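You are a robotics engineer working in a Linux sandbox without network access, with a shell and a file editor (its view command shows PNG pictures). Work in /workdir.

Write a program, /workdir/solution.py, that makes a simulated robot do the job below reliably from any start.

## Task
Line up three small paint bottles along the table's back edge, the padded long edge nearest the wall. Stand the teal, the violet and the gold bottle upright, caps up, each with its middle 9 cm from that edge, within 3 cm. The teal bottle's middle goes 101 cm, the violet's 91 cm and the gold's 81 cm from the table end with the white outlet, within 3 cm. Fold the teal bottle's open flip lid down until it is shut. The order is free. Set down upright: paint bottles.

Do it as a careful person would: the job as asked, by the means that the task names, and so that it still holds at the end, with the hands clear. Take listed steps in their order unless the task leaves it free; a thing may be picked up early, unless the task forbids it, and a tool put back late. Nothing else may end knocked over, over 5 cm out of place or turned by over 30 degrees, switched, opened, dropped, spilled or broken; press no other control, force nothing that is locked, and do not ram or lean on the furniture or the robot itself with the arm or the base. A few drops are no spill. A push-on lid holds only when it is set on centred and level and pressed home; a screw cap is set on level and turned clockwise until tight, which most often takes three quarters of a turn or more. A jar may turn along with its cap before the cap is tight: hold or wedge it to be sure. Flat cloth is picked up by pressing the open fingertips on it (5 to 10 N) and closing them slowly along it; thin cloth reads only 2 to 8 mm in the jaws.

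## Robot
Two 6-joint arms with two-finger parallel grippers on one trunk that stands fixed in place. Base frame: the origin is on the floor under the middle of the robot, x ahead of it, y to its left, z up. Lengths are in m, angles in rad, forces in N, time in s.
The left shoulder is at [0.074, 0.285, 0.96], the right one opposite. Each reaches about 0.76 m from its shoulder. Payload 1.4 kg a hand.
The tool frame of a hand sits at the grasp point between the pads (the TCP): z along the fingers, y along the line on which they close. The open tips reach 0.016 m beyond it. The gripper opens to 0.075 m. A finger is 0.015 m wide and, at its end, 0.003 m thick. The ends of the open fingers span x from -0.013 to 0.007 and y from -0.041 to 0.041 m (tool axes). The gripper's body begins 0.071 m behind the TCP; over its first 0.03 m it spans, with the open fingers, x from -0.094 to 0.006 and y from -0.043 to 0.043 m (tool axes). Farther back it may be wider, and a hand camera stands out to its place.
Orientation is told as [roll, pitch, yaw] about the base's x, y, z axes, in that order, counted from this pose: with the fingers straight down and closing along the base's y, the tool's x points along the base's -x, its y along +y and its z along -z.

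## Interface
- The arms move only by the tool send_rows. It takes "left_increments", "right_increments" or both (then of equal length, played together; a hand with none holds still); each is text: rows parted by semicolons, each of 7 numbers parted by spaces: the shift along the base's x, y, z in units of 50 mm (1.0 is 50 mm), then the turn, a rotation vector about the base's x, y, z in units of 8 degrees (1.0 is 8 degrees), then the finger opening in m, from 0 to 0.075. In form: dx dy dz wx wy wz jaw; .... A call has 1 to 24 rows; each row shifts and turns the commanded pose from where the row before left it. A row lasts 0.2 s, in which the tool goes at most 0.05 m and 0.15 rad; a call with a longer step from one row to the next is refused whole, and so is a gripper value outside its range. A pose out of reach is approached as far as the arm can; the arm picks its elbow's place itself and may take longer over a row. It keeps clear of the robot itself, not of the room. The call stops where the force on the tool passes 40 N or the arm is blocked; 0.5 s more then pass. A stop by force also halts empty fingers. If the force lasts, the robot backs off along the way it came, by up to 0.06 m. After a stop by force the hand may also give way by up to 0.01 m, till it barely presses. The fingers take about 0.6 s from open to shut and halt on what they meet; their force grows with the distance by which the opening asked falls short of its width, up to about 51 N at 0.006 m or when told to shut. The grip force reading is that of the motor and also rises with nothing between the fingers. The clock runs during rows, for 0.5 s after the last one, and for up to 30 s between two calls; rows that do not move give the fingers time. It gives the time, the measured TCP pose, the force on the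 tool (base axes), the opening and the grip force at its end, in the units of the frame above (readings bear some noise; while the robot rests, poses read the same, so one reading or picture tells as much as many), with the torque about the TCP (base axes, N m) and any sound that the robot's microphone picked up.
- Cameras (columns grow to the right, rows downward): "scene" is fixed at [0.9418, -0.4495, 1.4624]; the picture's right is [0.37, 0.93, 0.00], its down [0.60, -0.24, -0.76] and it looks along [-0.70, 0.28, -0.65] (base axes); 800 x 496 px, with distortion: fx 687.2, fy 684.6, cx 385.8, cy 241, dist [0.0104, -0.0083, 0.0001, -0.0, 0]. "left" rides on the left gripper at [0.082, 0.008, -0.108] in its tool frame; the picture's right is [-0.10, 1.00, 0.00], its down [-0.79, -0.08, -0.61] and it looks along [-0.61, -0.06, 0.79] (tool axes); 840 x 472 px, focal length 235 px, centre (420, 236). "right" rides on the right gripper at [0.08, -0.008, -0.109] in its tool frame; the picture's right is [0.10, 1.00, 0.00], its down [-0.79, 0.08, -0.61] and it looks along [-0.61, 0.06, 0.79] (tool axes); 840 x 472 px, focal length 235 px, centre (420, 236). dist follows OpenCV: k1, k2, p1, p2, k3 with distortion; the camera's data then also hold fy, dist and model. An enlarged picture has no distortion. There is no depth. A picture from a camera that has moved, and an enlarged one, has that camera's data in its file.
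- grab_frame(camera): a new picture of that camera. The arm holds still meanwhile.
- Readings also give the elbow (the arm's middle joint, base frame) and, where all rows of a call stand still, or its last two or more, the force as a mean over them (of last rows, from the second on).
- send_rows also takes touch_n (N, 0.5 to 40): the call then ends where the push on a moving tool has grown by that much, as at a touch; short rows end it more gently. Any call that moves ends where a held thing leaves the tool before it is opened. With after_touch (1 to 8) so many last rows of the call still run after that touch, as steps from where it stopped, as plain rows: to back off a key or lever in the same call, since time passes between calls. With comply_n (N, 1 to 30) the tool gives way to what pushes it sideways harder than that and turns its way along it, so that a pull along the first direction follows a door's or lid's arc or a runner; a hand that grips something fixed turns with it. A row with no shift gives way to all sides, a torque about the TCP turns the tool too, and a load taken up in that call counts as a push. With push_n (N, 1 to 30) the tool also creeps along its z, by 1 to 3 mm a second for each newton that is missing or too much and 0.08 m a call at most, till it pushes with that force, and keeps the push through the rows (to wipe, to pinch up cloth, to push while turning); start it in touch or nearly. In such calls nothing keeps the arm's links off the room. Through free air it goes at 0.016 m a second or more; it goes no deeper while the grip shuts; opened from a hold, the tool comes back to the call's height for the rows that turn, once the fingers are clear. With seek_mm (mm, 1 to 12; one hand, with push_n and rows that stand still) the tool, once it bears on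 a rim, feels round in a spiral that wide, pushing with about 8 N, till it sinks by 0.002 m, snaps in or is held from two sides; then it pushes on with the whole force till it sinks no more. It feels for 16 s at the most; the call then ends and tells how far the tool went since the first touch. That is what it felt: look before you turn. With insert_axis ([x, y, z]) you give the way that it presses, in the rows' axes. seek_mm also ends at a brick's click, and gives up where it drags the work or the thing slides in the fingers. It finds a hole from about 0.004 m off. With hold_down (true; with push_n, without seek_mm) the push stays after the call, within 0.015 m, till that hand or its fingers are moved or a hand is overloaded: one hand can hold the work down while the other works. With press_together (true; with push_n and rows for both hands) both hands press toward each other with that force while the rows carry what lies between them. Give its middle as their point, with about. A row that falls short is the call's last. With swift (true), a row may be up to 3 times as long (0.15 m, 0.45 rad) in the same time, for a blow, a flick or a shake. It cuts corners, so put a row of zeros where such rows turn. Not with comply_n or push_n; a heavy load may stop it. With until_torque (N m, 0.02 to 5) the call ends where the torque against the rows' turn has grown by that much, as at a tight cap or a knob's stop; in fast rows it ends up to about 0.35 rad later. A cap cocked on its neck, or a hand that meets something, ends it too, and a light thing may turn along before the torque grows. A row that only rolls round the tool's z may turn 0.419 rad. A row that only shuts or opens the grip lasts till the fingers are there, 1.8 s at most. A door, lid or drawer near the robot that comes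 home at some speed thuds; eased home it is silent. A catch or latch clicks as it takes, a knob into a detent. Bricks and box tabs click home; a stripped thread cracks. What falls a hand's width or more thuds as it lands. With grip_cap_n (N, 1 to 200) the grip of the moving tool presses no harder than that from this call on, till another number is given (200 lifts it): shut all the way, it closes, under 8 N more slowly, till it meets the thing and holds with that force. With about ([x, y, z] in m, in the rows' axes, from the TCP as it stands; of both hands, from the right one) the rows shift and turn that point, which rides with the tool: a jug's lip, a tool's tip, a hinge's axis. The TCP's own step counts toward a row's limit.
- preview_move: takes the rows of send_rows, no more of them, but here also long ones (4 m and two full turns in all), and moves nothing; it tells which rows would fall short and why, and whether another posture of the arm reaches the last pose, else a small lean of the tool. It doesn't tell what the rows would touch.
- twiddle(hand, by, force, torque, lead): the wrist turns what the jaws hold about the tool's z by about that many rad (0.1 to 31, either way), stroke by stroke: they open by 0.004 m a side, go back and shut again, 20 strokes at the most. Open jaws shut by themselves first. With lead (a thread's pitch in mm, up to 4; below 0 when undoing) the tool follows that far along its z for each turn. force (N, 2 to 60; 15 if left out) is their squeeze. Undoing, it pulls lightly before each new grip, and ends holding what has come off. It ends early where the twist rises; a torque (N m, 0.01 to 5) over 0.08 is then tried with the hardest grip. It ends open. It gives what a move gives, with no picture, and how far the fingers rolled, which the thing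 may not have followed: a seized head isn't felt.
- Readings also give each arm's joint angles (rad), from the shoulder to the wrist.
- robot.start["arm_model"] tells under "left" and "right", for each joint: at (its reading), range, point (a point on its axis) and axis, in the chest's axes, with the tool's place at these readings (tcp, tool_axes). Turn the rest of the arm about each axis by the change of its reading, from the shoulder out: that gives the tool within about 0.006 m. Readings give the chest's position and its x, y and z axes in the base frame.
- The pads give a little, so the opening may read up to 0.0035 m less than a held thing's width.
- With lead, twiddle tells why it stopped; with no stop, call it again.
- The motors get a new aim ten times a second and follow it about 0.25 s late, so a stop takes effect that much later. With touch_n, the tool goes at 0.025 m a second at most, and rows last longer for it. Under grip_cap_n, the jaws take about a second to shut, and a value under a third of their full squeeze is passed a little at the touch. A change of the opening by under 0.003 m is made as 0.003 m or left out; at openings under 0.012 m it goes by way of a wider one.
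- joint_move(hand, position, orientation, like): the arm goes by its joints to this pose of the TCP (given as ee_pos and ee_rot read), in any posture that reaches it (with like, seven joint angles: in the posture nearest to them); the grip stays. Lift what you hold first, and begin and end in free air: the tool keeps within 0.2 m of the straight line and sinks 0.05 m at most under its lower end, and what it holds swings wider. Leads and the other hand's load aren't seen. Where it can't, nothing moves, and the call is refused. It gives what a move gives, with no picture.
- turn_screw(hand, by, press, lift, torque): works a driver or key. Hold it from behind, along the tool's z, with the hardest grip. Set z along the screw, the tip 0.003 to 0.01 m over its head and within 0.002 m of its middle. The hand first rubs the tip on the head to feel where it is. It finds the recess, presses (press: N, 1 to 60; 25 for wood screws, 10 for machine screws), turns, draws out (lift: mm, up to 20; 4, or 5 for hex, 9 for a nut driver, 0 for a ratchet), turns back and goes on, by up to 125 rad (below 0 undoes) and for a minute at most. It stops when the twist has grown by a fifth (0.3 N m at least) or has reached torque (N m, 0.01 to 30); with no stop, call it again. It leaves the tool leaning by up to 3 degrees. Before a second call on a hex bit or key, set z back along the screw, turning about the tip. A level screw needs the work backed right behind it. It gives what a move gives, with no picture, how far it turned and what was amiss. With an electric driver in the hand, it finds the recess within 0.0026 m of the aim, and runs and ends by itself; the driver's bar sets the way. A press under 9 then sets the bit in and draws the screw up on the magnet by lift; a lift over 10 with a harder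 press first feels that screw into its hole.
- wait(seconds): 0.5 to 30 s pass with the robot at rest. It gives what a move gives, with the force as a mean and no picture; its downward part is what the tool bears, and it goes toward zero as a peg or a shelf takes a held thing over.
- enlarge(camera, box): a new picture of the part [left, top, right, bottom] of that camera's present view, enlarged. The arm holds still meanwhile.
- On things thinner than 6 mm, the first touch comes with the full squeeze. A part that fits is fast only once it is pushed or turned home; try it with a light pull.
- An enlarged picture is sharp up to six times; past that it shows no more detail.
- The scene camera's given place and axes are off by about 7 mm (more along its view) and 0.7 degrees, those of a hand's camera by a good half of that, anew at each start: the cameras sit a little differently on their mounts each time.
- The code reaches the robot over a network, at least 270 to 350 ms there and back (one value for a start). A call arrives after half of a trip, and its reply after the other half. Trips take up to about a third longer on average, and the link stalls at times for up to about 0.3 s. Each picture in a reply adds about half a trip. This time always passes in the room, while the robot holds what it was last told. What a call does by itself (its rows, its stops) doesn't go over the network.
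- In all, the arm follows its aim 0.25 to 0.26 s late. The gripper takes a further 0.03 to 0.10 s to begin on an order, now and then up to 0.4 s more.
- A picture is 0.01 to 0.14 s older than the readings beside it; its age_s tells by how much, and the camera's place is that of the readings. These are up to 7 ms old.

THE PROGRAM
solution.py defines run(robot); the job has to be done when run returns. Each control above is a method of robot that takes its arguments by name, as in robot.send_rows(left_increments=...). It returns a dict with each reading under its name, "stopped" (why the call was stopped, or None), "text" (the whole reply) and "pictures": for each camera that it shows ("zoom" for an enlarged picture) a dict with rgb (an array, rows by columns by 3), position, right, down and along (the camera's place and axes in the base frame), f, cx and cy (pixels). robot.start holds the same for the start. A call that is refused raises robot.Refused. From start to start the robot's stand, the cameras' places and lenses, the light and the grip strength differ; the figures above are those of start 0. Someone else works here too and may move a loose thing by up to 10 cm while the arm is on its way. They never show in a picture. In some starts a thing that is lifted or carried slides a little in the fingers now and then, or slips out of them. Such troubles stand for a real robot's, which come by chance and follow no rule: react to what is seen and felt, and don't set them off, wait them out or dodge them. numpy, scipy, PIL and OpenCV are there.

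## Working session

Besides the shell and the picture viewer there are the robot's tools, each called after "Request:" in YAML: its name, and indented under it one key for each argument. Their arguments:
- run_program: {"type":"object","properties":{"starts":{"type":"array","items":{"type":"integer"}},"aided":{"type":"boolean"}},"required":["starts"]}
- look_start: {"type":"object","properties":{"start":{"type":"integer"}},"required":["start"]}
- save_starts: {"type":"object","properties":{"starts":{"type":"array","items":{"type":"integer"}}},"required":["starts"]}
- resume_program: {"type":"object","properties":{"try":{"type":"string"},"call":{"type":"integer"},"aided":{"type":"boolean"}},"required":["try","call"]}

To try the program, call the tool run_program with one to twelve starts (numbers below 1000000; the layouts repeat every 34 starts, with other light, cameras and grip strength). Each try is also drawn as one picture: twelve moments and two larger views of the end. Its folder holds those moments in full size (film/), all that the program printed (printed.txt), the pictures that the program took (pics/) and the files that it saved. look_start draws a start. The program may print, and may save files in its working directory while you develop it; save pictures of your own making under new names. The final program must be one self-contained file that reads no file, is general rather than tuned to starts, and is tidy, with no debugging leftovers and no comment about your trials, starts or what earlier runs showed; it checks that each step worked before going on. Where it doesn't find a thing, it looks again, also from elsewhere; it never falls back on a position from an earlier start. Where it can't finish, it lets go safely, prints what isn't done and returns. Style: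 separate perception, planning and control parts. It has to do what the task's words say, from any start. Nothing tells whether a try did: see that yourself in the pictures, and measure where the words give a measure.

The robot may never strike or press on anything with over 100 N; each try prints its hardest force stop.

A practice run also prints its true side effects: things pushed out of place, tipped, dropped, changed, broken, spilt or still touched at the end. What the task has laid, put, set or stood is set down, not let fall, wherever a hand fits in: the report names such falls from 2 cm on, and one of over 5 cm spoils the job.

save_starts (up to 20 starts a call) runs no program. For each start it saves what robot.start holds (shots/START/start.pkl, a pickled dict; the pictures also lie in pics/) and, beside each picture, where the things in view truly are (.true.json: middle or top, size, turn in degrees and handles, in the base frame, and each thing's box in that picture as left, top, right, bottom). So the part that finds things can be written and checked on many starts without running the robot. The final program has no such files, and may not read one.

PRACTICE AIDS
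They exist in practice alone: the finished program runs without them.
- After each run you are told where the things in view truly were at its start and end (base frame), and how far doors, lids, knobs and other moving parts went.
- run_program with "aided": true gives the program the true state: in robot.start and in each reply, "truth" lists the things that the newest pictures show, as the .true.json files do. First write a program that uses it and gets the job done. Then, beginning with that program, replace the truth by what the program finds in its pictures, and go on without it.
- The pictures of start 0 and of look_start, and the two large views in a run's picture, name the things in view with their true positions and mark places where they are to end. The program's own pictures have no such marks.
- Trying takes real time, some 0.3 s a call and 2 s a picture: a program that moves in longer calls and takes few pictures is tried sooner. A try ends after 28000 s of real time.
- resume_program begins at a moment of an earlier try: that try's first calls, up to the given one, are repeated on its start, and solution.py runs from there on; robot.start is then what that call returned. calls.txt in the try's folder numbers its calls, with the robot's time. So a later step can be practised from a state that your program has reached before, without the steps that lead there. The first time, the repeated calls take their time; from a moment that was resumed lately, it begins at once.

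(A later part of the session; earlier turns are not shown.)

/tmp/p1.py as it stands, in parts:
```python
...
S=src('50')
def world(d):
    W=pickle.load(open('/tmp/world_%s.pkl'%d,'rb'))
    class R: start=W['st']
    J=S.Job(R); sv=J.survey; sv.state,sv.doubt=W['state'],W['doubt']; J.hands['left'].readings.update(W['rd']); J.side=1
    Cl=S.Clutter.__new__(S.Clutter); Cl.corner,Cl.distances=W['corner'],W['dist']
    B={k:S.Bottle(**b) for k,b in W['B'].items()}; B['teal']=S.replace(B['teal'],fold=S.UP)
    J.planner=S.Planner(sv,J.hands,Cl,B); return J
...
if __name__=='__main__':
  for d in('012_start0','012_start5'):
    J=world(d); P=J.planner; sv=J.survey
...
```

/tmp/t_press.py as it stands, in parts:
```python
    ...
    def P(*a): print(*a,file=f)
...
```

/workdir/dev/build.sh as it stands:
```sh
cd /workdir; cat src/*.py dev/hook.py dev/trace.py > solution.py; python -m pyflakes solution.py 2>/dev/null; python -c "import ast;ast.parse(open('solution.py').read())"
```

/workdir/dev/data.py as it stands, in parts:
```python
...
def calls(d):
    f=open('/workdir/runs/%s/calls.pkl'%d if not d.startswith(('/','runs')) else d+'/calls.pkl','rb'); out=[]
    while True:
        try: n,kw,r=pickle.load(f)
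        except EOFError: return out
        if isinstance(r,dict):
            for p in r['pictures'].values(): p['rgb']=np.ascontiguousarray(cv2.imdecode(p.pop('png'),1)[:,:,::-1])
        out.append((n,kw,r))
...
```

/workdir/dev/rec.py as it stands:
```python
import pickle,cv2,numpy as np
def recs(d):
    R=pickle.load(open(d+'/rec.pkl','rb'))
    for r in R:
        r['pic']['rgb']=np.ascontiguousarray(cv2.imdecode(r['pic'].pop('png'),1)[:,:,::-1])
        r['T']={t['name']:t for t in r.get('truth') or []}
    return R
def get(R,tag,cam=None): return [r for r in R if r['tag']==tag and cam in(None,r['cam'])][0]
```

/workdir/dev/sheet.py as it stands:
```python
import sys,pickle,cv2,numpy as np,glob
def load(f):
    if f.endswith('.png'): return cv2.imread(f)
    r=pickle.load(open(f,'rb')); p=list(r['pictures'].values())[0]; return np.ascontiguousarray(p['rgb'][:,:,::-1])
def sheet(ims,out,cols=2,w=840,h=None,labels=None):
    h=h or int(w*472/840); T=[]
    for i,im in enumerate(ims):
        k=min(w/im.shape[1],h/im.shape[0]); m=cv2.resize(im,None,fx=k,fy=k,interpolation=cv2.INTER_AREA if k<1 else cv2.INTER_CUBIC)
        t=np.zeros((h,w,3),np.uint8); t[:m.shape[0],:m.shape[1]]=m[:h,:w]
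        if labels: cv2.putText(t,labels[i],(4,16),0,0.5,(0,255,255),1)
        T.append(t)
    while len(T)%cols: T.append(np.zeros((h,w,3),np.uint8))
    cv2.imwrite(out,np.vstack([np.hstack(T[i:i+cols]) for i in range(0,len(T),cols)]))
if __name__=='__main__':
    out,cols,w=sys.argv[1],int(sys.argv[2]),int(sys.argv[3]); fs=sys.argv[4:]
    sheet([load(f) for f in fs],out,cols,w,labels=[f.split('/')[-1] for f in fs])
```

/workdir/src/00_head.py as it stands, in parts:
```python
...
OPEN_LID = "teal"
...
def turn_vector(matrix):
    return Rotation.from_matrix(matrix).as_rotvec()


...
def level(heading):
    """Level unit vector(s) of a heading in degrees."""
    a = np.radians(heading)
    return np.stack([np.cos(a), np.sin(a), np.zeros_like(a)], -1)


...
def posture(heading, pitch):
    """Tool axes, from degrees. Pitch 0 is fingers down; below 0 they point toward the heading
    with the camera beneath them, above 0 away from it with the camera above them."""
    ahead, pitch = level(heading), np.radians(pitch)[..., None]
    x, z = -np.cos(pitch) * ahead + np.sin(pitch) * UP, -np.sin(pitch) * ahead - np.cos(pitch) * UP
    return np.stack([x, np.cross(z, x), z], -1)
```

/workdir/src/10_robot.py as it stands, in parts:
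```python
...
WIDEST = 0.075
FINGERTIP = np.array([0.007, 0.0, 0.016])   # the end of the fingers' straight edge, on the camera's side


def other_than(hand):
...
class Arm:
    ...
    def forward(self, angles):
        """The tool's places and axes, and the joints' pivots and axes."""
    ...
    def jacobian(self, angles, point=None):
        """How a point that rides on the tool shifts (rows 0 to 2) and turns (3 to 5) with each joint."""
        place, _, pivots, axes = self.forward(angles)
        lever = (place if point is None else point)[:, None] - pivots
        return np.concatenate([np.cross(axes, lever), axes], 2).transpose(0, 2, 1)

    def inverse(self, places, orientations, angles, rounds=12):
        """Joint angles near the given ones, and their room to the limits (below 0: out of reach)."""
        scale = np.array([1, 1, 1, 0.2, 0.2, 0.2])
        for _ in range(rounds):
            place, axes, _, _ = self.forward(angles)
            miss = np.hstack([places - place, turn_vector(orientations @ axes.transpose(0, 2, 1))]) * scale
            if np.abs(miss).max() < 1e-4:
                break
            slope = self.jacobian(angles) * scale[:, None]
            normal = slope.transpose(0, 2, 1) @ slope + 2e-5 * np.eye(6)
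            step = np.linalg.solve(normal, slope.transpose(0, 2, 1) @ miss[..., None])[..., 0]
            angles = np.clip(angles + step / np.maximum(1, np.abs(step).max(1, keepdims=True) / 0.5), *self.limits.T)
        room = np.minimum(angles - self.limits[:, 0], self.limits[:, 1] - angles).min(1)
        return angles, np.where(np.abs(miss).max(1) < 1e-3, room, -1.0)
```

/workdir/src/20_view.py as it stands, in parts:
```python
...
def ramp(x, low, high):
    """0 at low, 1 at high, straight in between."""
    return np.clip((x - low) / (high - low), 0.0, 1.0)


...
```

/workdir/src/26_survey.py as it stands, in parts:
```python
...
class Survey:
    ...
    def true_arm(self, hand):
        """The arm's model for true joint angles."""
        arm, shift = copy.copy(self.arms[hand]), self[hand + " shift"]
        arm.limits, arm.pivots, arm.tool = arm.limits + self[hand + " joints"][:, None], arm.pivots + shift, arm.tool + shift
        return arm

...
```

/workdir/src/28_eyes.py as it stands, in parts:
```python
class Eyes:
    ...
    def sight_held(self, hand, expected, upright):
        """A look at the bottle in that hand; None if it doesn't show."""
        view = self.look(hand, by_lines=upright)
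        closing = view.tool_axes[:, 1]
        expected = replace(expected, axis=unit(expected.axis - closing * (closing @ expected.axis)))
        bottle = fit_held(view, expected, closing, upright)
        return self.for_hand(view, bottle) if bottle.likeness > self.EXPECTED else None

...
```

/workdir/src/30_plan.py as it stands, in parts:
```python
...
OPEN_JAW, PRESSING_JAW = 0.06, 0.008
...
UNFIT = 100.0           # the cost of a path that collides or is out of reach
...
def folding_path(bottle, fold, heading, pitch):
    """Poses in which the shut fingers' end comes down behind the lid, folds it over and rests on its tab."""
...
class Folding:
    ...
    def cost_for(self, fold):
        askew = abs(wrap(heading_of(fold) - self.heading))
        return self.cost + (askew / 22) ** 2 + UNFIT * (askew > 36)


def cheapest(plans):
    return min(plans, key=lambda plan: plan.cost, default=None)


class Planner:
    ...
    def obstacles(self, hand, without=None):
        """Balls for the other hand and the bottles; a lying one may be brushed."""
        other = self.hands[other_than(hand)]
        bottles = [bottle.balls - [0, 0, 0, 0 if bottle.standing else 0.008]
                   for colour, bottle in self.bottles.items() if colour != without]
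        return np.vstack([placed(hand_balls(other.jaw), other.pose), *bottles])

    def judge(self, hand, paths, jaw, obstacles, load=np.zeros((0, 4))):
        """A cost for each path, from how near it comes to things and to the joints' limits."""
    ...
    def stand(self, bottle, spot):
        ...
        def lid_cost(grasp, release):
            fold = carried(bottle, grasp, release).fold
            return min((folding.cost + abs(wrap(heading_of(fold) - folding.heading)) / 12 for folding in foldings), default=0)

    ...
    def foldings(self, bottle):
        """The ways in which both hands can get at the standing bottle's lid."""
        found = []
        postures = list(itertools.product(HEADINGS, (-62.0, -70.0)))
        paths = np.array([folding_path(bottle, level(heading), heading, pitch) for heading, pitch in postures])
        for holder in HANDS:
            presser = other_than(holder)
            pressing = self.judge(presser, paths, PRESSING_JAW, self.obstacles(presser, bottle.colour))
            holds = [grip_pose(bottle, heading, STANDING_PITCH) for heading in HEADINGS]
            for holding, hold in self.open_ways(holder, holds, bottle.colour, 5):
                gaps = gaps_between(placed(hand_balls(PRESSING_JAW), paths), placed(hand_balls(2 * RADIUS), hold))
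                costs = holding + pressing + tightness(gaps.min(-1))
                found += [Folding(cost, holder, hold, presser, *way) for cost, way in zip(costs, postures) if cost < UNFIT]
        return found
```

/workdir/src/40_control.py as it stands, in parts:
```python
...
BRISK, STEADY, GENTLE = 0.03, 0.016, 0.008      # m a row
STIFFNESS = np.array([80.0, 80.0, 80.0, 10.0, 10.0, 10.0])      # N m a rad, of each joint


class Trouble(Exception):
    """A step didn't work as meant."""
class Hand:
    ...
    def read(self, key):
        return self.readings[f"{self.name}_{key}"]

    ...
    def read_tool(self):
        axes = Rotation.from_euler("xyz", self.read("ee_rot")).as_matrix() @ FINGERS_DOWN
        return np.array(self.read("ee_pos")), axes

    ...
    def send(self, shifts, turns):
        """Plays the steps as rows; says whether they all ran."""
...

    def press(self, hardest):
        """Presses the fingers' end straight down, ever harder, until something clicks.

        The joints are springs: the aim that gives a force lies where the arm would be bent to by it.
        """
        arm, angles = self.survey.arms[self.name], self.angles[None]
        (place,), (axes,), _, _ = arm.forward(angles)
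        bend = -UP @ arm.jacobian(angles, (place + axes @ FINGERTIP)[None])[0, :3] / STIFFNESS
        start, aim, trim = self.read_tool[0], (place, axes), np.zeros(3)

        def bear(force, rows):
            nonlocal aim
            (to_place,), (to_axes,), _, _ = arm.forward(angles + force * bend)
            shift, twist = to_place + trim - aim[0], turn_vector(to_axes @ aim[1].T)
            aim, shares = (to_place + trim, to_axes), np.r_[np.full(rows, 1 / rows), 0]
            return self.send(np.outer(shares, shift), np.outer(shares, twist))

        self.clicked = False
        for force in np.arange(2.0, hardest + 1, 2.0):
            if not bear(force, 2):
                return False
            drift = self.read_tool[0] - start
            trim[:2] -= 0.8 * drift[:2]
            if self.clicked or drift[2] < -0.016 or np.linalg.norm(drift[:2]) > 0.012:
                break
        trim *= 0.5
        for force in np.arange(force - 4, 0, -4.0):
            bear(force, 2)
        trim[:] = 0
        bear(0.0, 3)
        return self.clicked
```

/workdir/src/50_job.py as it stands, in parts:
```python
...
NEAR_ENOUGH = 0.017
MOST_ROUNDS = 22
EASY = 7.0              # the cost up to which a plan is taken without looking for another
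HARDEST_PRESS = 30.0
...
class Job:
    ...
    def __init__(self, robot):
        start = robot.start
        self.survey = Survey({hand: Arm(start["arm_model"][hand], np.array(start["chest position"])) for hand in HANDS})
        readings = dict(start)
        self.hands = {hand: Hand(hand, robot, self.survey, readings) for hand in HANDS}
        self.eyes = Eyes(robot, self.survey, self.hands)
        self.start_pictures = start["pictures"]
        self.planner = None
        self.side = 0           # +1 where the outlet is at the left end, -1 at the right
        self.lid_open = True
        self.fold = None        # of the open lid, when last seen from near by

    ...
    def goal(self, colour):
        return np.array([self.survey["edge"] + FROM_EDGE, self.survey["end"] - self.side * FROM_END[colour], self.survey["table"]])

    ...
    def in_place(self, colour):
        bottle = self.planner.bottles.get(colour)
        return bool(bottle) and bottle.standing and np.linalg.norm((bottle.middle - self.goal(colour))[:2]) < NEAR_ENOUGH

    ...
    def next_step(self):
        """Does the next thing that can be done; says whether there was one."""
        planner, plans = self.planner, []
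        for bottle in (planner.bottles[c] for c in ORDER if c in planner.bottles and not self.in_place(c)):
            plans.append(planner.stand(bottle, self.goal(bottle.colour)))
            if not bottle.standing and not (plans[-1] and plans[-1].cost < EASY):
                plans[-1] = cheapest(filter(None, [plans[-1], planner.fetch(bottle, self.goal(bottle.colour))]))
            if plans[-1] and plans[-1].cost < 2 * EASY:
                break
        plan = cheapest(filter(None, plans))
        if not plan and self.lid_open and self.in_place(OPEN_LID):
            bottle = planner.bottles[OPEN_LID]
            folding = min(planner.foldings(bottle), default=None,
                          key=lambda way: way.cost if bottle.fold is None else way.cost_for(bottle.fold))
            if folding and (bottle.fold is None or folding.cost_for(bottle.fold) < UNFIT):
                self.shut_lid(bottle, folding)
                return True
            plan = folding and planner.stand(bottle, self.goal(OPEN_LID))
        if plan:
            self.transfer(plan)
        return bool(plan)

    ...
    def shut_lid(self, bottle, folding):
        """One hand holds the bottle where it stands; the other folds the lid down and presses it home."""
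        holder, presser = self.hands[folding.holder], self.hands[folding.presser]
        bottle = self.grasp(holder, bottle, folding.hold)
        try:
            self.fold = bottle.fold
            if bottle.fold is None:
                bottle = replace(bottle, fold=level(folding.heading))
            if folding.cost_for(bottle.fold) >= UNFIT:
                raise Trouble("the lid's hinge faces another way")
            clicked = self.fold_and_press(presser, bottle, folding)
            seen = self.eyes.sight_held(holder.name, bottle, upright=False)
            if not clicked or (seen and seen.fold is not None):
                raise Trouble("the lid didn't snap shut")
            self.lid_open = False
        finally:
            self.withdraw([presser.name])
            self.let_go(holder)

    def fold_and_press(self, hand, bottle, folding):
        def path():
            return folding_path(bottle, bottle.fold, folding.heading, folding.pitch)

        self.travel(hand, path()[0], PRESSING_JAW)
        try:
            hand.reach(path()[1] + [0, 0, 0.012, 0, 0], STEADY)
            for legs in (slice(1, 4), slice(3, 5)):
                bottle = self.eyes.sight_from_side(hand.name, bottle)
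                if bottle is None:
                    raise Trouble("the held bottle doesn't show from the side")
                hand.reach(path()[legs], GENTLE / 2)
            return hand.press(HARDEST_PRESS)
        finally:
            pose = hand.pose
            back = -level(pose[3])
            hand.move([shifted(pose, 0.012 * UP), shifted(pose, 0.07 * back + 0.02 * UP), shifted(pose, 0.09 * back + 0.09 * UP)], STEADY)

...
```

```bash
cd /workdir; cat > /tmp/c1.py <<'E'
import sys; sys.path.insert(0,'/tmp')
from p1 import *
for d in('012_start0','012_start5','012_start1'):
    J=world(d); P=J.planner; sv=J.survey
    for c in S.ORDER: P.bottles[c]=S.replace(P.bottles[c],middle=J.goal(c)+S.MIDDLE*S.UP,axis=S.UP)
    b=P.bottles['teal']; print(d,b.middle)
    F=P.foldings(b)
    for pr in S.HANDS:
        arm=sv.true_arm(pr)
        for h in S.HEADINGS:
            out=[]
            for p in (-62.,-70.):
                fs=[f for f in F if f.presser==pr and f.heading==h and f.pitch==p]
                if not fs: continue
                f=S.cheapest(fs)
                pose=S.folding_path(b,S.level(h),h,p)[-1]; ax=S.posture(h,p)
                q,room=arm.inverse(pose[None,:3],ax[None],arm.home[None],60)
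                Jt=arm.jacobian(q,(pose[:3]+ax@S.FINGERTIP)[None])[0,:3]; bend=Jt[2]/S.STIFFNESS
                lag=arm.jacobian(q)[0,:3]@bend
                out.append('p%d cost %.1f hold %d lag/N %.1f dq/N %s q5 %.2f room %.2f'%(p,f.cost,f.hold[3],np.linalg.norm(lag)*1e3,(bend*1e3).round(0),q[0,4],room[0]))
            if out: print(' ',pr,h,out[-1])
E
python /tmp/c1.py
```

```text
012_start0 [ 0.352 -0.151  0.813]
  left -115.0 p-70 cost 1.9 hold -95 lag/N 6.9 dq/N [ -0.  -6.  -4. -10. -11.  -0.] q5 0.47 room 0.42
  left -105.0 p-70 cost 91.1 hold -85 lag/N 7.6 dq/N [ -0.  -6.  -4. -14.  -8.  -0.] q5 0.61 room 0.57
  left -75.0 p-70 cost 91.1 hold -75 lag/N 10.5 dq/N [ -0.  -7.  -5. -21.  -2.  -0.] q5 1.19 room 0.87
  left -65.0 p-70 cost 1.9 hold -85 lag/N 11.0 dq/N [ -0.  -7.  -5. -22.  -1.  -0.] q5 1.40 room 0.82
  left -55.0 p-70 cost 0.8 hold -75 lag/N 11.2 dq/N [ -0.  -7.  -5. -22.   0.  -0.] q5 1.62 room 0.81
  left -45.0 p-70 cost 0.9 hold -75 lag/N 10.8 dq/N [ -0.  -7.  -5. -22.   2.  -0.] q5 1.84 room 0.84
  left -35.0 p-70 cost 1.1 hold -75 lag/N 10.1 dq/N [ -0.  -7.  -5. -20.   3.  -0.] q5 2.05 room 0.90
  left -25.0 p-70 cost 1.4 hold -75 lag/N 9.2 dq/N [ -0.  -7.  -5. -18.   5.  -0.] q5 2.25 room 0.87
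  left -15.0 p-70 cost 1.9 hold -75 lag/N 8.1 dq/N [ -0.  -6.  -4. -15.   7.  -0.] q5 2.44 room 0.68
  left -5.0 p-70 cost 2.4 hold -75 lag/N 7.2 dq/N [ -0.  -6.  -4. -12.   9.  -0.] q5 2.60 room 0.52
  left 5.0 p-70 cost 3.1 hold -75 lag/N 6.7 dq/N [-0. -6. -4. -8. 13. -0.] q5 2.72 room 0.40
012_start5 [ 0.353 -0.098  0.808]
  left -115.0 p-70 cost 2.1 hold -85 lag/N 5.9 dq/N [ -0.  -6.  -4.  -8. -12.   0.] q5 0.42 room 0.35
  left -105.0 p-70 cost 91.1 hold -85 lag/N 6.5 dq/N [ -0.  -6.  -4. -12.  -9.   0.] q5 0.55 room 0.48
  left -75.0 p-70 cost 91.1 hold -75 lag/N 9.4 dq/N [ -0.  -6.  -5. -20.  -3.   0.] q5 1.12 room 0.70
  left -65.0 p-70 cost 1.9 hold -85 lag/N 10.0 dq/N [ -0.  -6.  -5. -22.  -1.   0.] q5 1.34 room 0.64
  left -55.0 p-70 cost 0.8 hold -75 lag/N 10.3 dq/N [ -0.  -6.  -5. -22.  -0.   0.] q5 1.57 room 0.63
  left -45.0 p-70 cost 0.8 hold -75 lag/N 10.1 dq/N [ -0.  -6.  -5. -22.   1.   0.] q5 1.80 room 0.64
  left -35.0 p-70 cost 1.0 hold -65 lag/N 9.4 dq/N [ -0.  -6.  -5. -20.   3.   0.] q5 2.02 room 0.70
  left -25.0 p-70 cost 1.3 hold -65 lag/N 8.4 dq/N [ -0.  -6.  -4. -18.   4.   0.] q5 2.23 room 0.80
  left -15.0 p-70 cost 1.6 hold -65 lag/N 7.4 dq/N [ -0.  -6.  -4. -16.   6.   0.] q5 2.42 room 0.72
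  left -5.0 p-70 cost 2.0 hold -65 lag/N 6.5 dq/N [ -0.  -6.  -4. -12.   9.   0.] q5 2.59 room 0.55
  left 5.0 p-70 cost 2.6 hold -65 lag/N 5.9 dq/N [-0. -6. -4. -8. 12.  0.] q5 2.72 room 0.42
  right 65.0 p-70 cost 99.7 hold 45 lag/N 6.7 dq/N [  0.  -4.  -4. -17.  -5.  -0.] q5 0.84 room 0.35
  right 75.0 p-70 cost 99.6 hold 45 lag/N 5.6 dq/N [  0.  -4.  -4. -14.  -7.  -0.] q5 0.64 room 0.46
  right 85.0 p-70 cost 99.8 hold 45 lag/N 4.8 dq/N [  0.  -4.  -3. -10. -11.  -0.] q5 0.48 room 0.49
  right 95.0 p-70 cost 95.6 hold -175 lag/N 4.5 dq/N [  0.  -4.  -3.  -5. -14.  -0.] q5 0.38 room 0.39
012_start1 [ 0.402 -0.096  0.81 ]
  left -115.0 p-70 cost 2.3 hold -85 lag/N 6.3 dq/N [ -0.  -6.  -4.  -6. -14.  -0.] q5 0.39 room 0.36
  left -105.0 p-70 cost 91.1 hold -85 lag/N 6.7 dq/N [ -0.  -6.  -4. -11. -10.  -0.] q5 0.50 room 0.47
  left -75.0 p-70 cost 91.1 hold -75 lag/N 9.5 dq/N [ -0.  -6.  -5. -20.  -3.  -0.] q5 1.03 room 0.83
  left -65.0 p-70 cost 1.9 hold -85 lag/N 10.3 dq/N [ -0.  -6.  -5. -21.  -2.  -0.] q5 1.25 room 0.76
  left -55.0 p-70 cost 0.8 hold -75 lag/N 10.8 dq/N [ -0.  -6.  -5. -22.  -1.  -0.] q5 1.47 room 0.72
  left -45.0 p-70 cost 0.8 hold -75 lag/N 10.8 dq/N [ -0.  -6.  -5. -22.   1.  -0.] q5 1.69 room 0.72
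  left -35.0 p-70 cost 1.1 hold -75 lag/N 10.3 dq/N [ -0.  -6.  -5. -21.   2.  -0.] q5 1.91 room 0.76
  left -25.0 p-70 cost 1.4 hold -75 lag/N 9.5 dq/N [ -0.  -6.  -5. -20.   3.   0.] q5 2.12 room 0.84
  left -15.0 p-70 cost 1.9 hold -75 lag/N 8.5 dq/N [ -0.  -6.  -4. -17.   5.  -0.] q5 2.32 room 0.79
  left -5.0 p-70 cost 2.4 hold -75 lag/N 7.5 dq/N [ -0.  -6.  -4. -14.   7.  -0.] q5 2.50 room 0.61
  left 5.0 p-70 cost 3.1 hold -75 lag/N 6.7 dq/N [ -0.  -6.  -4. -10.  10.  -0.] q5 2.65 room 0.46
  left 15.0 p-70 cost 4.7 hold -65 lag/N 6.3 dq/N [-0. -6. -4. -6. 14. -0.] q5 2.76 room 0.35
```

```bash
cd /workdir; python - <<'E'
import re
def sub(f,a,b):
    s=open(f).read(); assert s.count(a)==1,(f,a,s.count(a)); open(f,'w').write(s.replace(a,b))
sub('src/10_robot.py',"on the camera's side\n","on the camera's side\nSTIFFNESS = np.array([80.0, 80.0, 80.0, 10.0, 10.0, 10.0])      # N m a rad, of each joint\n")
sub('src/10_robot.py','''    def inverse(self,''','''    def bend(self, angles):
        """How far the aims of the joints and of the tool lead for each newton with which the fingers' end presses down."""
        place, axes, _, _ = self.forward(angles)
        lead = -self.jacobian(angles, place + axes @ FINGERTIP)[:, 2] / STIFFNESS
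        return lead, np.linalg.norm(self.jacobian(angles)[:, :3] @ lead[..., None], axis=(1, 2))

    def inverse(self,''')
sub('src/40_control.py',"STIFFNESS = np.array([80.0, 80.0, 80.0, 10.0, 10.0, 10.0])      # N m a rad, of each joint\n","LONGEST_LEAD = 0.125    # of the aim over the tool; beyond it the robot counts as blocked\n")
s=open('src/40_control.py').read(); i=s.index('    def press(')
s=s[:i]+'''    def press(self, hardest):
        """Presses the fingers' end straight down, harder by small steps, until something clicks; then eases off.

        The joints are springs: the aim that gives a force lies where the arm would be bent to by it.
        """
        arm, angles = self.survey.arms[self.name], self.angles[None]
        (place,), (axes,), _, _ = arm.forward(angles)
        (lead,), (give,) = arm.bend(angles)
        start, aim, trim = self.read_tool[0], (place, axes), np.zeros(3)

        def bear(force, rows):
            nonlocal aim
            (to_place,), (to_axes,), _, _ = arm.forward(angles + force * lead)
            shift, twist = to_place + trim - aim[0], turn_vector(to_axes @ aim[1].T)
            aim = to_place + trim, to_axes
            return self.send(np.tile(shift / rows, (rows, 1)), np.tile(twist / rows, (rows, 1)))

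        step = 0.009 / give
        for force in np.arange(step, min(hardest, LONGEST_LEAD / give), step):
            if not bear(force, 1):
                return
            drift = self.read_tool[0] - start
            trim[:2] -= 0.6 * drift[:2]
            if self.clicked or drift[2] < -0.016 or np.linalg.norm(drift[:2]) > 0.012:
                break
        for share in (0.65, 0.3, 0.0):
            trim *= share
            if not bear(share * force, 2):
                return
'''
open('src/40_control.py','w').write(s)
sub('src/30_plan.py','''            pressing = self.judge(presser, paths, PRESSING_JAW, self.obstacles(presser, bottle.colour))
''','''            arm, ends = self.survey.true_arm(presser), paths[:, -1]
            angles, _ = arm.inverse(ends[:, :3], posture(ends[:, 3], ends[:, 4]), np.tile(arm.home, (len(ends), 1)), 40)
            softness = 8 * ramp(arm.bend(angles)[1], 0.005, 0.011) ** 2     # a stiff posture can press harder
            pressing = softness + self.judge(presser, paths, PRESSING_JAW, self.obstacles(presser, bottle.colour))
''')
sub('src/50_job.py','''            self.fold = bottle.fold
            if bottle.fold is None:
                bottle = replace(bottle, fold=level(folding.heading))
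            if folding.cost_for(bottle.fold) >= UNFIT:
                raise Trouble("the lid's hinge faces another way")
            clicked = self.fold_and_press(presser, bottle, folding)
            seen = self.eyes.sight_held(holder.name, bottle, upright=False)
            if not clicked or (seen and seen.fold is not None):
''','''            self.fold = next(fold for fold in (bottle.fold, self.fold, level(folding.heading)) if fold is not None)
            if folding.cost_for(self.fold) >= UNFIT:
                raise Trouble("the lid's hinge faces another way")
            self.lid_tries += 1
            presser.clicked = False
            self.fold_and_press(presser, replace(bottle, fold=self.fold), folding)
            seen = self.eyes.sight_held(holder.name, bottle, upright=False)
            if not presser.clicked or (seen and seen.fold is not None):
''')
sub('src/50_job.py',"            return hand.press(HARDEST_PRESS)\n","            hand.press(HARDEST_PRESS)\n")
sub('src/50_job.py',"        self.lid_open = True\n","        self.lid_open, self.lid_tries = True, 0\n")
sub('src/50_job.py',"if not plan and self.lid_open and self.in_place(OPEN_LID):","if not plan and self.lid_open and self.lid_tries < MOST_LID_TRIES and self.in_place(OPEN_LID):")
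sub('src/50_job.py',"MOST_ROUNDS = 22\n","MOST_ROUNDS, MOST_LID_TRIES = 22, 4\n")
E
python /tmp/p1.py 2>&1 | grep -v '^\(left\|right\) ' | cut -c1-200; cat src/22_bottle.py | sed -n 1,210p
```

```text
012_start0 violet 0.7 right grasp [  0.5    -0.108   0.783   4.09  -40.   ] release [  0.353  -0.053   0.821 -65.     50.   ] 1.3s
   to 0.11554614264047344
012_start0 gold 2.4 right grasp [  0.497   0.094   0.783   1.416 -40.   ] release [  0.35    0.049   0.821 165.     50.   ] 1.1s
   to 0.11554614264047344
012_start0 teal 5.2 right grasp [  0.488  -0.212   0.783   1.562 -40.   ] release [  0.352  -0.154   0.821 -95.     50.   ] 1.0s
   to 0.11554614264047344
fold -95.0 92 0.4s
   2.6563815502162145 3.48282783120795 right [  0.352  -0.151   0.821 -95.     50.   ] -115.0 -70.0
   2.816482699933951 3.6429289809256864 right [  0.352  -0.151   0.821 -85.     50.   ] -115.0 -70.0
   3.077534697144358 3.9039809781360932 right [  0.352  -0.151   0.821 -75.     50.   ] -115.0 -70.0
   3.6235867312978707 4.450033012289606 right [   0.352   -0.151    0.821 -105.      50.   ] -115.0 -70.0
012_start5 violet 0.5 left grasp [  0.502  -0.06    0.778   5.455 -40.   ] release [ 0.354  0.004  0.816 65.    50.   ] 1.2s
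   to 0.03131639383816367
012_start5 gold 2.7 left grasp [  0.499   0.143   0.778   3.568 -40.   ] release [   0.351    0.101    0.816 -155.      50.   ] 0.5s
   to 0.03131639383816367
012_start5 teal 5.5 right grasp [  0.492  -0.164   0.778   3.191 -40.   ] release [  0.353  -0.101   0.816 -85.     50.   ] 0.9s
   to 0.14568543926041563
fold -85.0 81 0.3s
   2.277704889346583 4.137209021577988 right [  0.353  -0.098   0.816 -85.     50.   ] -115.0 -70.0
   2.5239842596572397 4.383488391888644 right [  0.353  -0.098   0.816 -75.     50.   ] -115.0 -70.0
   2.9774443074241796 4.836948439655584 right [  0.353  -0.098   0.816 -95.     50.   ] -115.0 -70.0
   3.0422050499602635 4.901709182191668 right [  0.353  -0.098   0.816 -65.     50.   ] -115.0 -70.0


# =====================================================================================
# Perception: bottles
# =====================================================================================

PAINT, LABEL, CAP = range(3)
PAINT_HUE = {"teal": 188.0, "violet": 266.0, "gold": 39.0}
LABEL_SPAN = (0.0087, 0.0493)
SHOULDER = 0.077
CAP_BASE = 0.0828


@dataclass(frozen=True)
class Bottle:
    colour: str
    middle: np.ndarray
    axis: np.ndarray            # from the foot to the cap
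    lid_open: bool = False
    likeness: float = 0.0       # how well a picture bore it out
    fold: np.ndarray = None     # where seen: from the open lid's hinge across the cap

    @property
    def standing(self):
        return self.axis[2] > 0.9

    @property
    def top(self):
        return HINGE_HEIGHT if self.lid_open else LENGTH

    @property
    def crown(self):
        return self.middle + (self.top - MIDDLE) * self.axis

    @property
    def balls(self):
        heights = np.arange(0.013, 0.125 if self.lid_open else 0.1, 0.0155)
        return np.c_[self.middle + np.outer(heights - MIDDLE, self.axis), np.full(len(heights), RADIUS + 0.001)]


def rest_height(axis):
    """How high the middle of a bottle with this axis lies over its lowest point."""
    rise = np.abs(axis[..., 2])
    return MIDDLE * rise + RADIUS * np.sqrt(np.maximum(1 - rise ** 2, 0))


def evidence(view, colour):
    """For each pixel, from -1 to 1: how much it looks like that paint, like label and like cap."""
    rgb = view.colours
    hue, saturation, value = cv2.split(cv2.cvtColor(rgb, cv2.COLOR_RGB2HSV))
    red, green, blue = cv2.split(cv2.GaussianBlur(rgb, (0, 0), 0.9))
    warmth, greenness = (red - blue) / green, 1 - (red + blue) / (2 * green)
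    paint = ramp(np.abs(wrap(hue - PAINT_HUE[colour])), 20, 10) * ramp(saturation, 0.25, 0.45)
    label = ramp(np.abs(wrap(hue - 41)), 24, 14) * ramp(saturation, 0.08, 0.15) * ramp(saturation, 0.48, 0.34)
    cap = ramp(greenness, 0.01, 0.04) * ramp(np.abs(warmth + 0.04), 0.16, 0.1) * ramp(value, 0.9, 0.72)
    glint = ramp(value, 1.15, 1.3)
    parts = np.maximum(paint, 0.5 * glint), label * ramp(value, 0.2, 0.4), cap * ramp(value, 0.12, 0.22)
    return [np.float32(2 * part - 1) for part in parts]


class Surface:
    """Points on the bottle's skin, to be laid over a picture at many trial poses at once."""

    def __init__(self, spacing, around, top=LENGTH):
        outline = [(0, 0, PAINT), (0, 0.015, PAINT), (0.0015, RADIUS, PAINT), (LABEL_SPAN[0], RADIUS, LABEL),
                   (LABEL_SPAN[1], RADIUS, PAINT), (SHOULDER, RADIUS, PAINT), (SHOULDER + 0.004, 0.0145, PAINT),
                   (CAP_BASE, 0.009, None), (CAP_BASE, CAP_RADIUS, CAP), (top, CAP_RADIUS, CAP), (top, 0, None)]
        rings = []
        for (h0, r0, part), (h1, r1, _) in zip(outline, outline[1:]):
            span = np.hypot(h1 - h0, r1 - r0)
            count = int(np.ceil(span / spacing))
            for t in (np.arange(count) + 0.5) / count if part is not None else ():
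                rings.append((h0 + t * (h1 - h0), r0 + t * (r1 - r0), (r0 - r1) / span, (h1 - h0) / span,
                              span / count, part))
        height, radius, along, outward, width, part = np.repeat(np.array(rings), around, axis=0).T
        angle = 2 * np.pi * ((np.arange(len(part)) % around) + 0.618 * (np.arange(len(part)) // around)) / around
        self.points = np.float32([radius * np.cos(angle), radius * np.sin(angle), height - MIDDLE]).T
        self.normals = np.float32([outward * np.cos(angle), outward * np.sin(angle), along]).T
        self.areas = np.float32(width * 2 * np.pi * radius / around)
        self.parts = [part == k for k in (PAINT, LABEL, CAP)]
        self.screens = [(top - 1e-4 - MIDDLE, CAP_RADIUS, part == PAINT), (0.092 - MIDDLE, CAP_RADIUS, part == PAINT),
                        (SHOULDER - MIDDLE, RADIUS, part == CAP)]

    def overlay(self, view, middles, axes):
        """The points at each pose, and how many pixels each of them covers."""
        to_camera = view.origin - middles
        up = (to_camera * axes).sum(-1)
        across = to_camera - up[:, None] * axes
        frames = np.stack([unit(across), np.cross(axes, unit(across)), axes], 1)
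        sight = np.float32([np.linalg.norm(across, axis=1), 0 * up, up]).T[:, None] - self.points
        cover = np.maximum(np.einsum("knj,nj->kn", sight, self.normals), 0)
        cover *= self.areas * view.focal[0] ** 2 / np.einsum("knj,knj->kn", sight, sight) ** 1.5
        for height, radius, hidden in self.screens:
            points, rays = self.points[hidden], sight[:, hidden]
            reach = (height - points[:, 2]) / (rays[..., 2] + 1e-9)
            miss = np.hypot(points[:, 0] + reach * rays[..., 0], points[:, 1] + reach * rays[..., 1])
            cover[:, hidden] *= np.where((reach > 0) & (reach < 1), ramp(miss, radius - 5e-4, radius + 5e-4), 1)
        return middles[:, None] + self.points @ frames, cover

    def match(self, view, maps, middles, axes):
        """For each pose and part: the evidence that it covers, and the pixels that it covers."""
        points, cover = self.overlay(view, middles, axes)
        sums = [(view.sample(image, points[:, part]) * cover[:, part]).sum(1) for image, part in zip(maps, self.parts)]
        return np.stack(sums, 1), np.stack([cover[:, part].sum(1) for part in self.parts], 1)


def outline(view, middles, axes, top):
    """Points and tangents on the bottle's visible edges, for many poses."""
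    to_camera = view.origin - middles
    up = (to_camera * axes).sum(-1, keepdims=True)
    across = to_camera - up * axes
    distance = np.linalg.norm(across, axis=1, keepdims=True)
    frames = np.stack([unit(across), np.cross(axes, unit(across)), axes], 1)
    points, tangents = [], []

    def add(radius, angle, height, d_angle, d_height):
        angle, height, d_angle, d_height = np.broadcast_arrays(angle, height, d_angle, d_height)
        cos, sin = radius * np.cos(angle), radius * np.sin(angle)
        points.append(np.stack([cos, sin, height - MIDDLE], -1))
        tangents.append(np.stack([-sin * d_angle, cos * d_angle, d_height], -1))

    t = (np.arange(24) + 0.5) / 24
    for radius, low, high, rings in ((RADIUS, 0.002, SHOULDER, (0.001, *LABEL_SPAN)),
                                     (CAP_RADIUS, CAP_BASE, top, (CAP_BASE,))):
        rim = np.arccos(np.minimum(radius / distance, 0.99))
        for side in (-rim, rim):
            add(radius, side, low + t * (high - low), 0.0, (high - low) / len(t))
        for height in rings:
            add(radius, rim * (2 * t - 1), height, 2 * rim / len(t), 0.0)
    from_above = up > top - MIDDLE
    add(CAP_RADIUS, rim * (2 * t - 1), top, 2 * rim / len(t), 0.0)
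    add(CAP_RADIUS, np.pi + (np.pi - rim) * (2 * t - 1), top, from_above * 2 * (np.pi - rim) / len(t), 0.0)
    return middles[:, None] + np.concatenate(points, 1) @ frames, np.concatenate(tangents, 1) @ frames


def climb(score, start, spread, rounds=12, count=60):
    """Maximises a score that takes many parameter rows at once, by the cross-entropy method."""
    random = np.random.default_rng(0)
    mean, shape = np.array(start, float), np.diag(np.square(spread))
    for _ in range(rounds):
        steps = random.standard_normal((count // 2, len(mean))) @ np.linalg.cholesky(shape).T
        steps = np.vstack([steps, -steps])
        best = steps[np.argsort(-score(mean + steps))[:count // 6]]
        mean = mean + best.mean(0)
        shape = 0.3 * shape + 0.7 * best.T @ best / len(best)
    return mean


def likeness(sums, pixels):
    """From 0 to 1: high only where paint, label and cap all show where they should."""
    shares = (sums + pixels + 1e-3) / (2 * pixels + 2e-3)
    weights = np.sqrt(pixels + 1e-9)
    return np.exp(np.average(np.log(np.maximum(shares, 0.02)), weights=weights, axis=-1))


def fit_bottle(view, maps, bottle, shifts, turns):
    """Fits the bottle to the picture, first by its colours and then by its edges.

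    shifts and turns are the ways in which it may differ from the given one, each as large as is likely.
    """
    surface = Surface(0.002, 26, bottle.top)
    shifts, turns = np.reshape(shifts, (-1, 3)), np.reshape(turns, (-1, 3))
    size = surface.match(view, maps, bottle.middle[None], bottle.axis[None])[1].sum()

    def poses(rows):
        return bottle.middle + rows[:, :len(shifts)] @ shifts, turn(rows[:, len(shifts):] @ turns) @ bottle.axis

    def by_colours(rows):
        return surface.match(view, maps, *poses(rows))[0].sum(1) / size - 0.01 * (rows ** 2).sum(1)

    def by_edges(rows):
        return view.edge_fit(*outline(view, *poses(rows), bottle.top)) + 0.3 * by_colours(rows)

    ways = len(shifts) + len(turns)
    rough = climb(by_colours, np.zeros(ways), np.ones(ways), rounds=8)
    middles, axes = poses(climb(by_edges, rough, np.full(ways, 0.35), rounds=10)[None])
    merit = likeness(*surface.match(view, maps, middles, axes)) * view.edge_fit(*outline(view, middles, axes, bottle.top))
    return replace(bottle, middle=middles[0], axis=axes[0], likeness=merit[0])


def find_bottle(view, colour, lid_open, table, area, table_doubt=0.005):
    """The best likeness of this bottle, lying or standing, in the area (lowest and highest x, y); or None."""
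    maps = evidence(view, colour)
    spots = np.stack(np.meshgrid(*(np.arange(low, high, 0.008) for low, high in zip(*area)), table), -1).reshape(-1, 3)
    middles, axes = [], []
    for height, ways in ((RADIUS, level(np.arange(0, 360, 20))), (0.07, UP[None])):
        painted = spots[view.sample(maps[PAINT], spots + height * UP, -1.0) > 0.3] + height * UP
        painted = painted[::1 + len(painted) // 400]
        middles.append((painted[:, None] - (0.07 - MIDDLE) * ways).reshape(-1, 3))
        axes.append(np.tile(ways, (len(painted), 1)))
    middles, axes = np.vstack(middles), np.vstack(axes)
    if not len(middles):
        return None
    rough = Surface(0.006, 8)
    merit = np.concatenate([likeness(*rough.match(view, maps, middles[i:i + 1000], axes[i:i + 1000]))
                            for i in range(0, len(middles), 1000)])
    found = []
    while len(found) < 3 and merit.max() > max([0.2] + [1.2 * bottle.likeness for bottle in found]):
        best = np.argmax(merit)
        guess = Bottle(colour, middles[best], axes[best], lid_open)
        sight = guess.middle - view.origin
        shifts = [0.007 * X, 0.007 * Y, table_doubt * sight / max(-sight[2], 0.3 * np.linalg.norm(sight))]
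        found.append(fit_bottle(view, maps, guess, shifts, [] if guess.standing else 0.2 * UP))
        merit[(np.linalg.norm(middles - guess.middle, axis=1) < 0.03) & (axes @ guess.axis > 0.7)] = 0
    return max(found, key=lambda bottle: bottle.likeness, default=None)


def is_like(bottle, other, distance, degrees):
    """Whether two poses differ by less than so much."""
    return np.linalg.norm(bottle.middle - other.middle) < distance and bottle.axis @ other.axis > np.cos(np.radians(degrees))
```

```bash
cd /workdir; sed -i 's|abs(wrap(heading_of(fold) - folding.heading)) / 12|abs(wrap(heading_of(fold) - folding.heading)) / 8|' src/30_plan.py; python /tmp/p1.py 2>&1 | grep teal | cut -c1-200; sh dev/build.sh; cat > dev/sum.py <<'E'
"""python dev/sum.py RUNPREFIX : short summary of logs"""
import sys,glob,re; sys.path.insert(0,'/workdir/dev')
from data import *
for d in sorted(glob.glob('/workdir/runs/%s_*'%sys.argv[1])):
    L=open(d+'/log.txt').read().split('\n'); C=calls(d)
    F=[(max(C[j][2]['left_force'][2] for j in range(i-2,i+1) if 'left_force' in C[j][2]),i) for i,(n,k,r) in enumerate(C) if isinstance(r,dict) and r.get('heard')]
    print(os.path.basename(d),len(C),'calls; heard',[(C[i][2]['heard'],i,f) for f,i in F],'|',[l for l in L if l][-1][:70])
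    for l in L:
        if re.search('TROUBLE|stopped: s|REFUSED|Error|fetch',l): print('    ',l[:170])
E
```

```text
012_start0 teal 6.0 right grasp [  0.488  -0.212   0.783   1.562 -40.   ] release [  0.352  -0.154   0.821 -95.     50.   ] 0.9s
012_start5 teal 6.7 right grasp [  0.492  -0.164   0.778   3.191 -40.   ] release [  0.353  -0.101   0.816 -85.     50.   ] 1.0s
```

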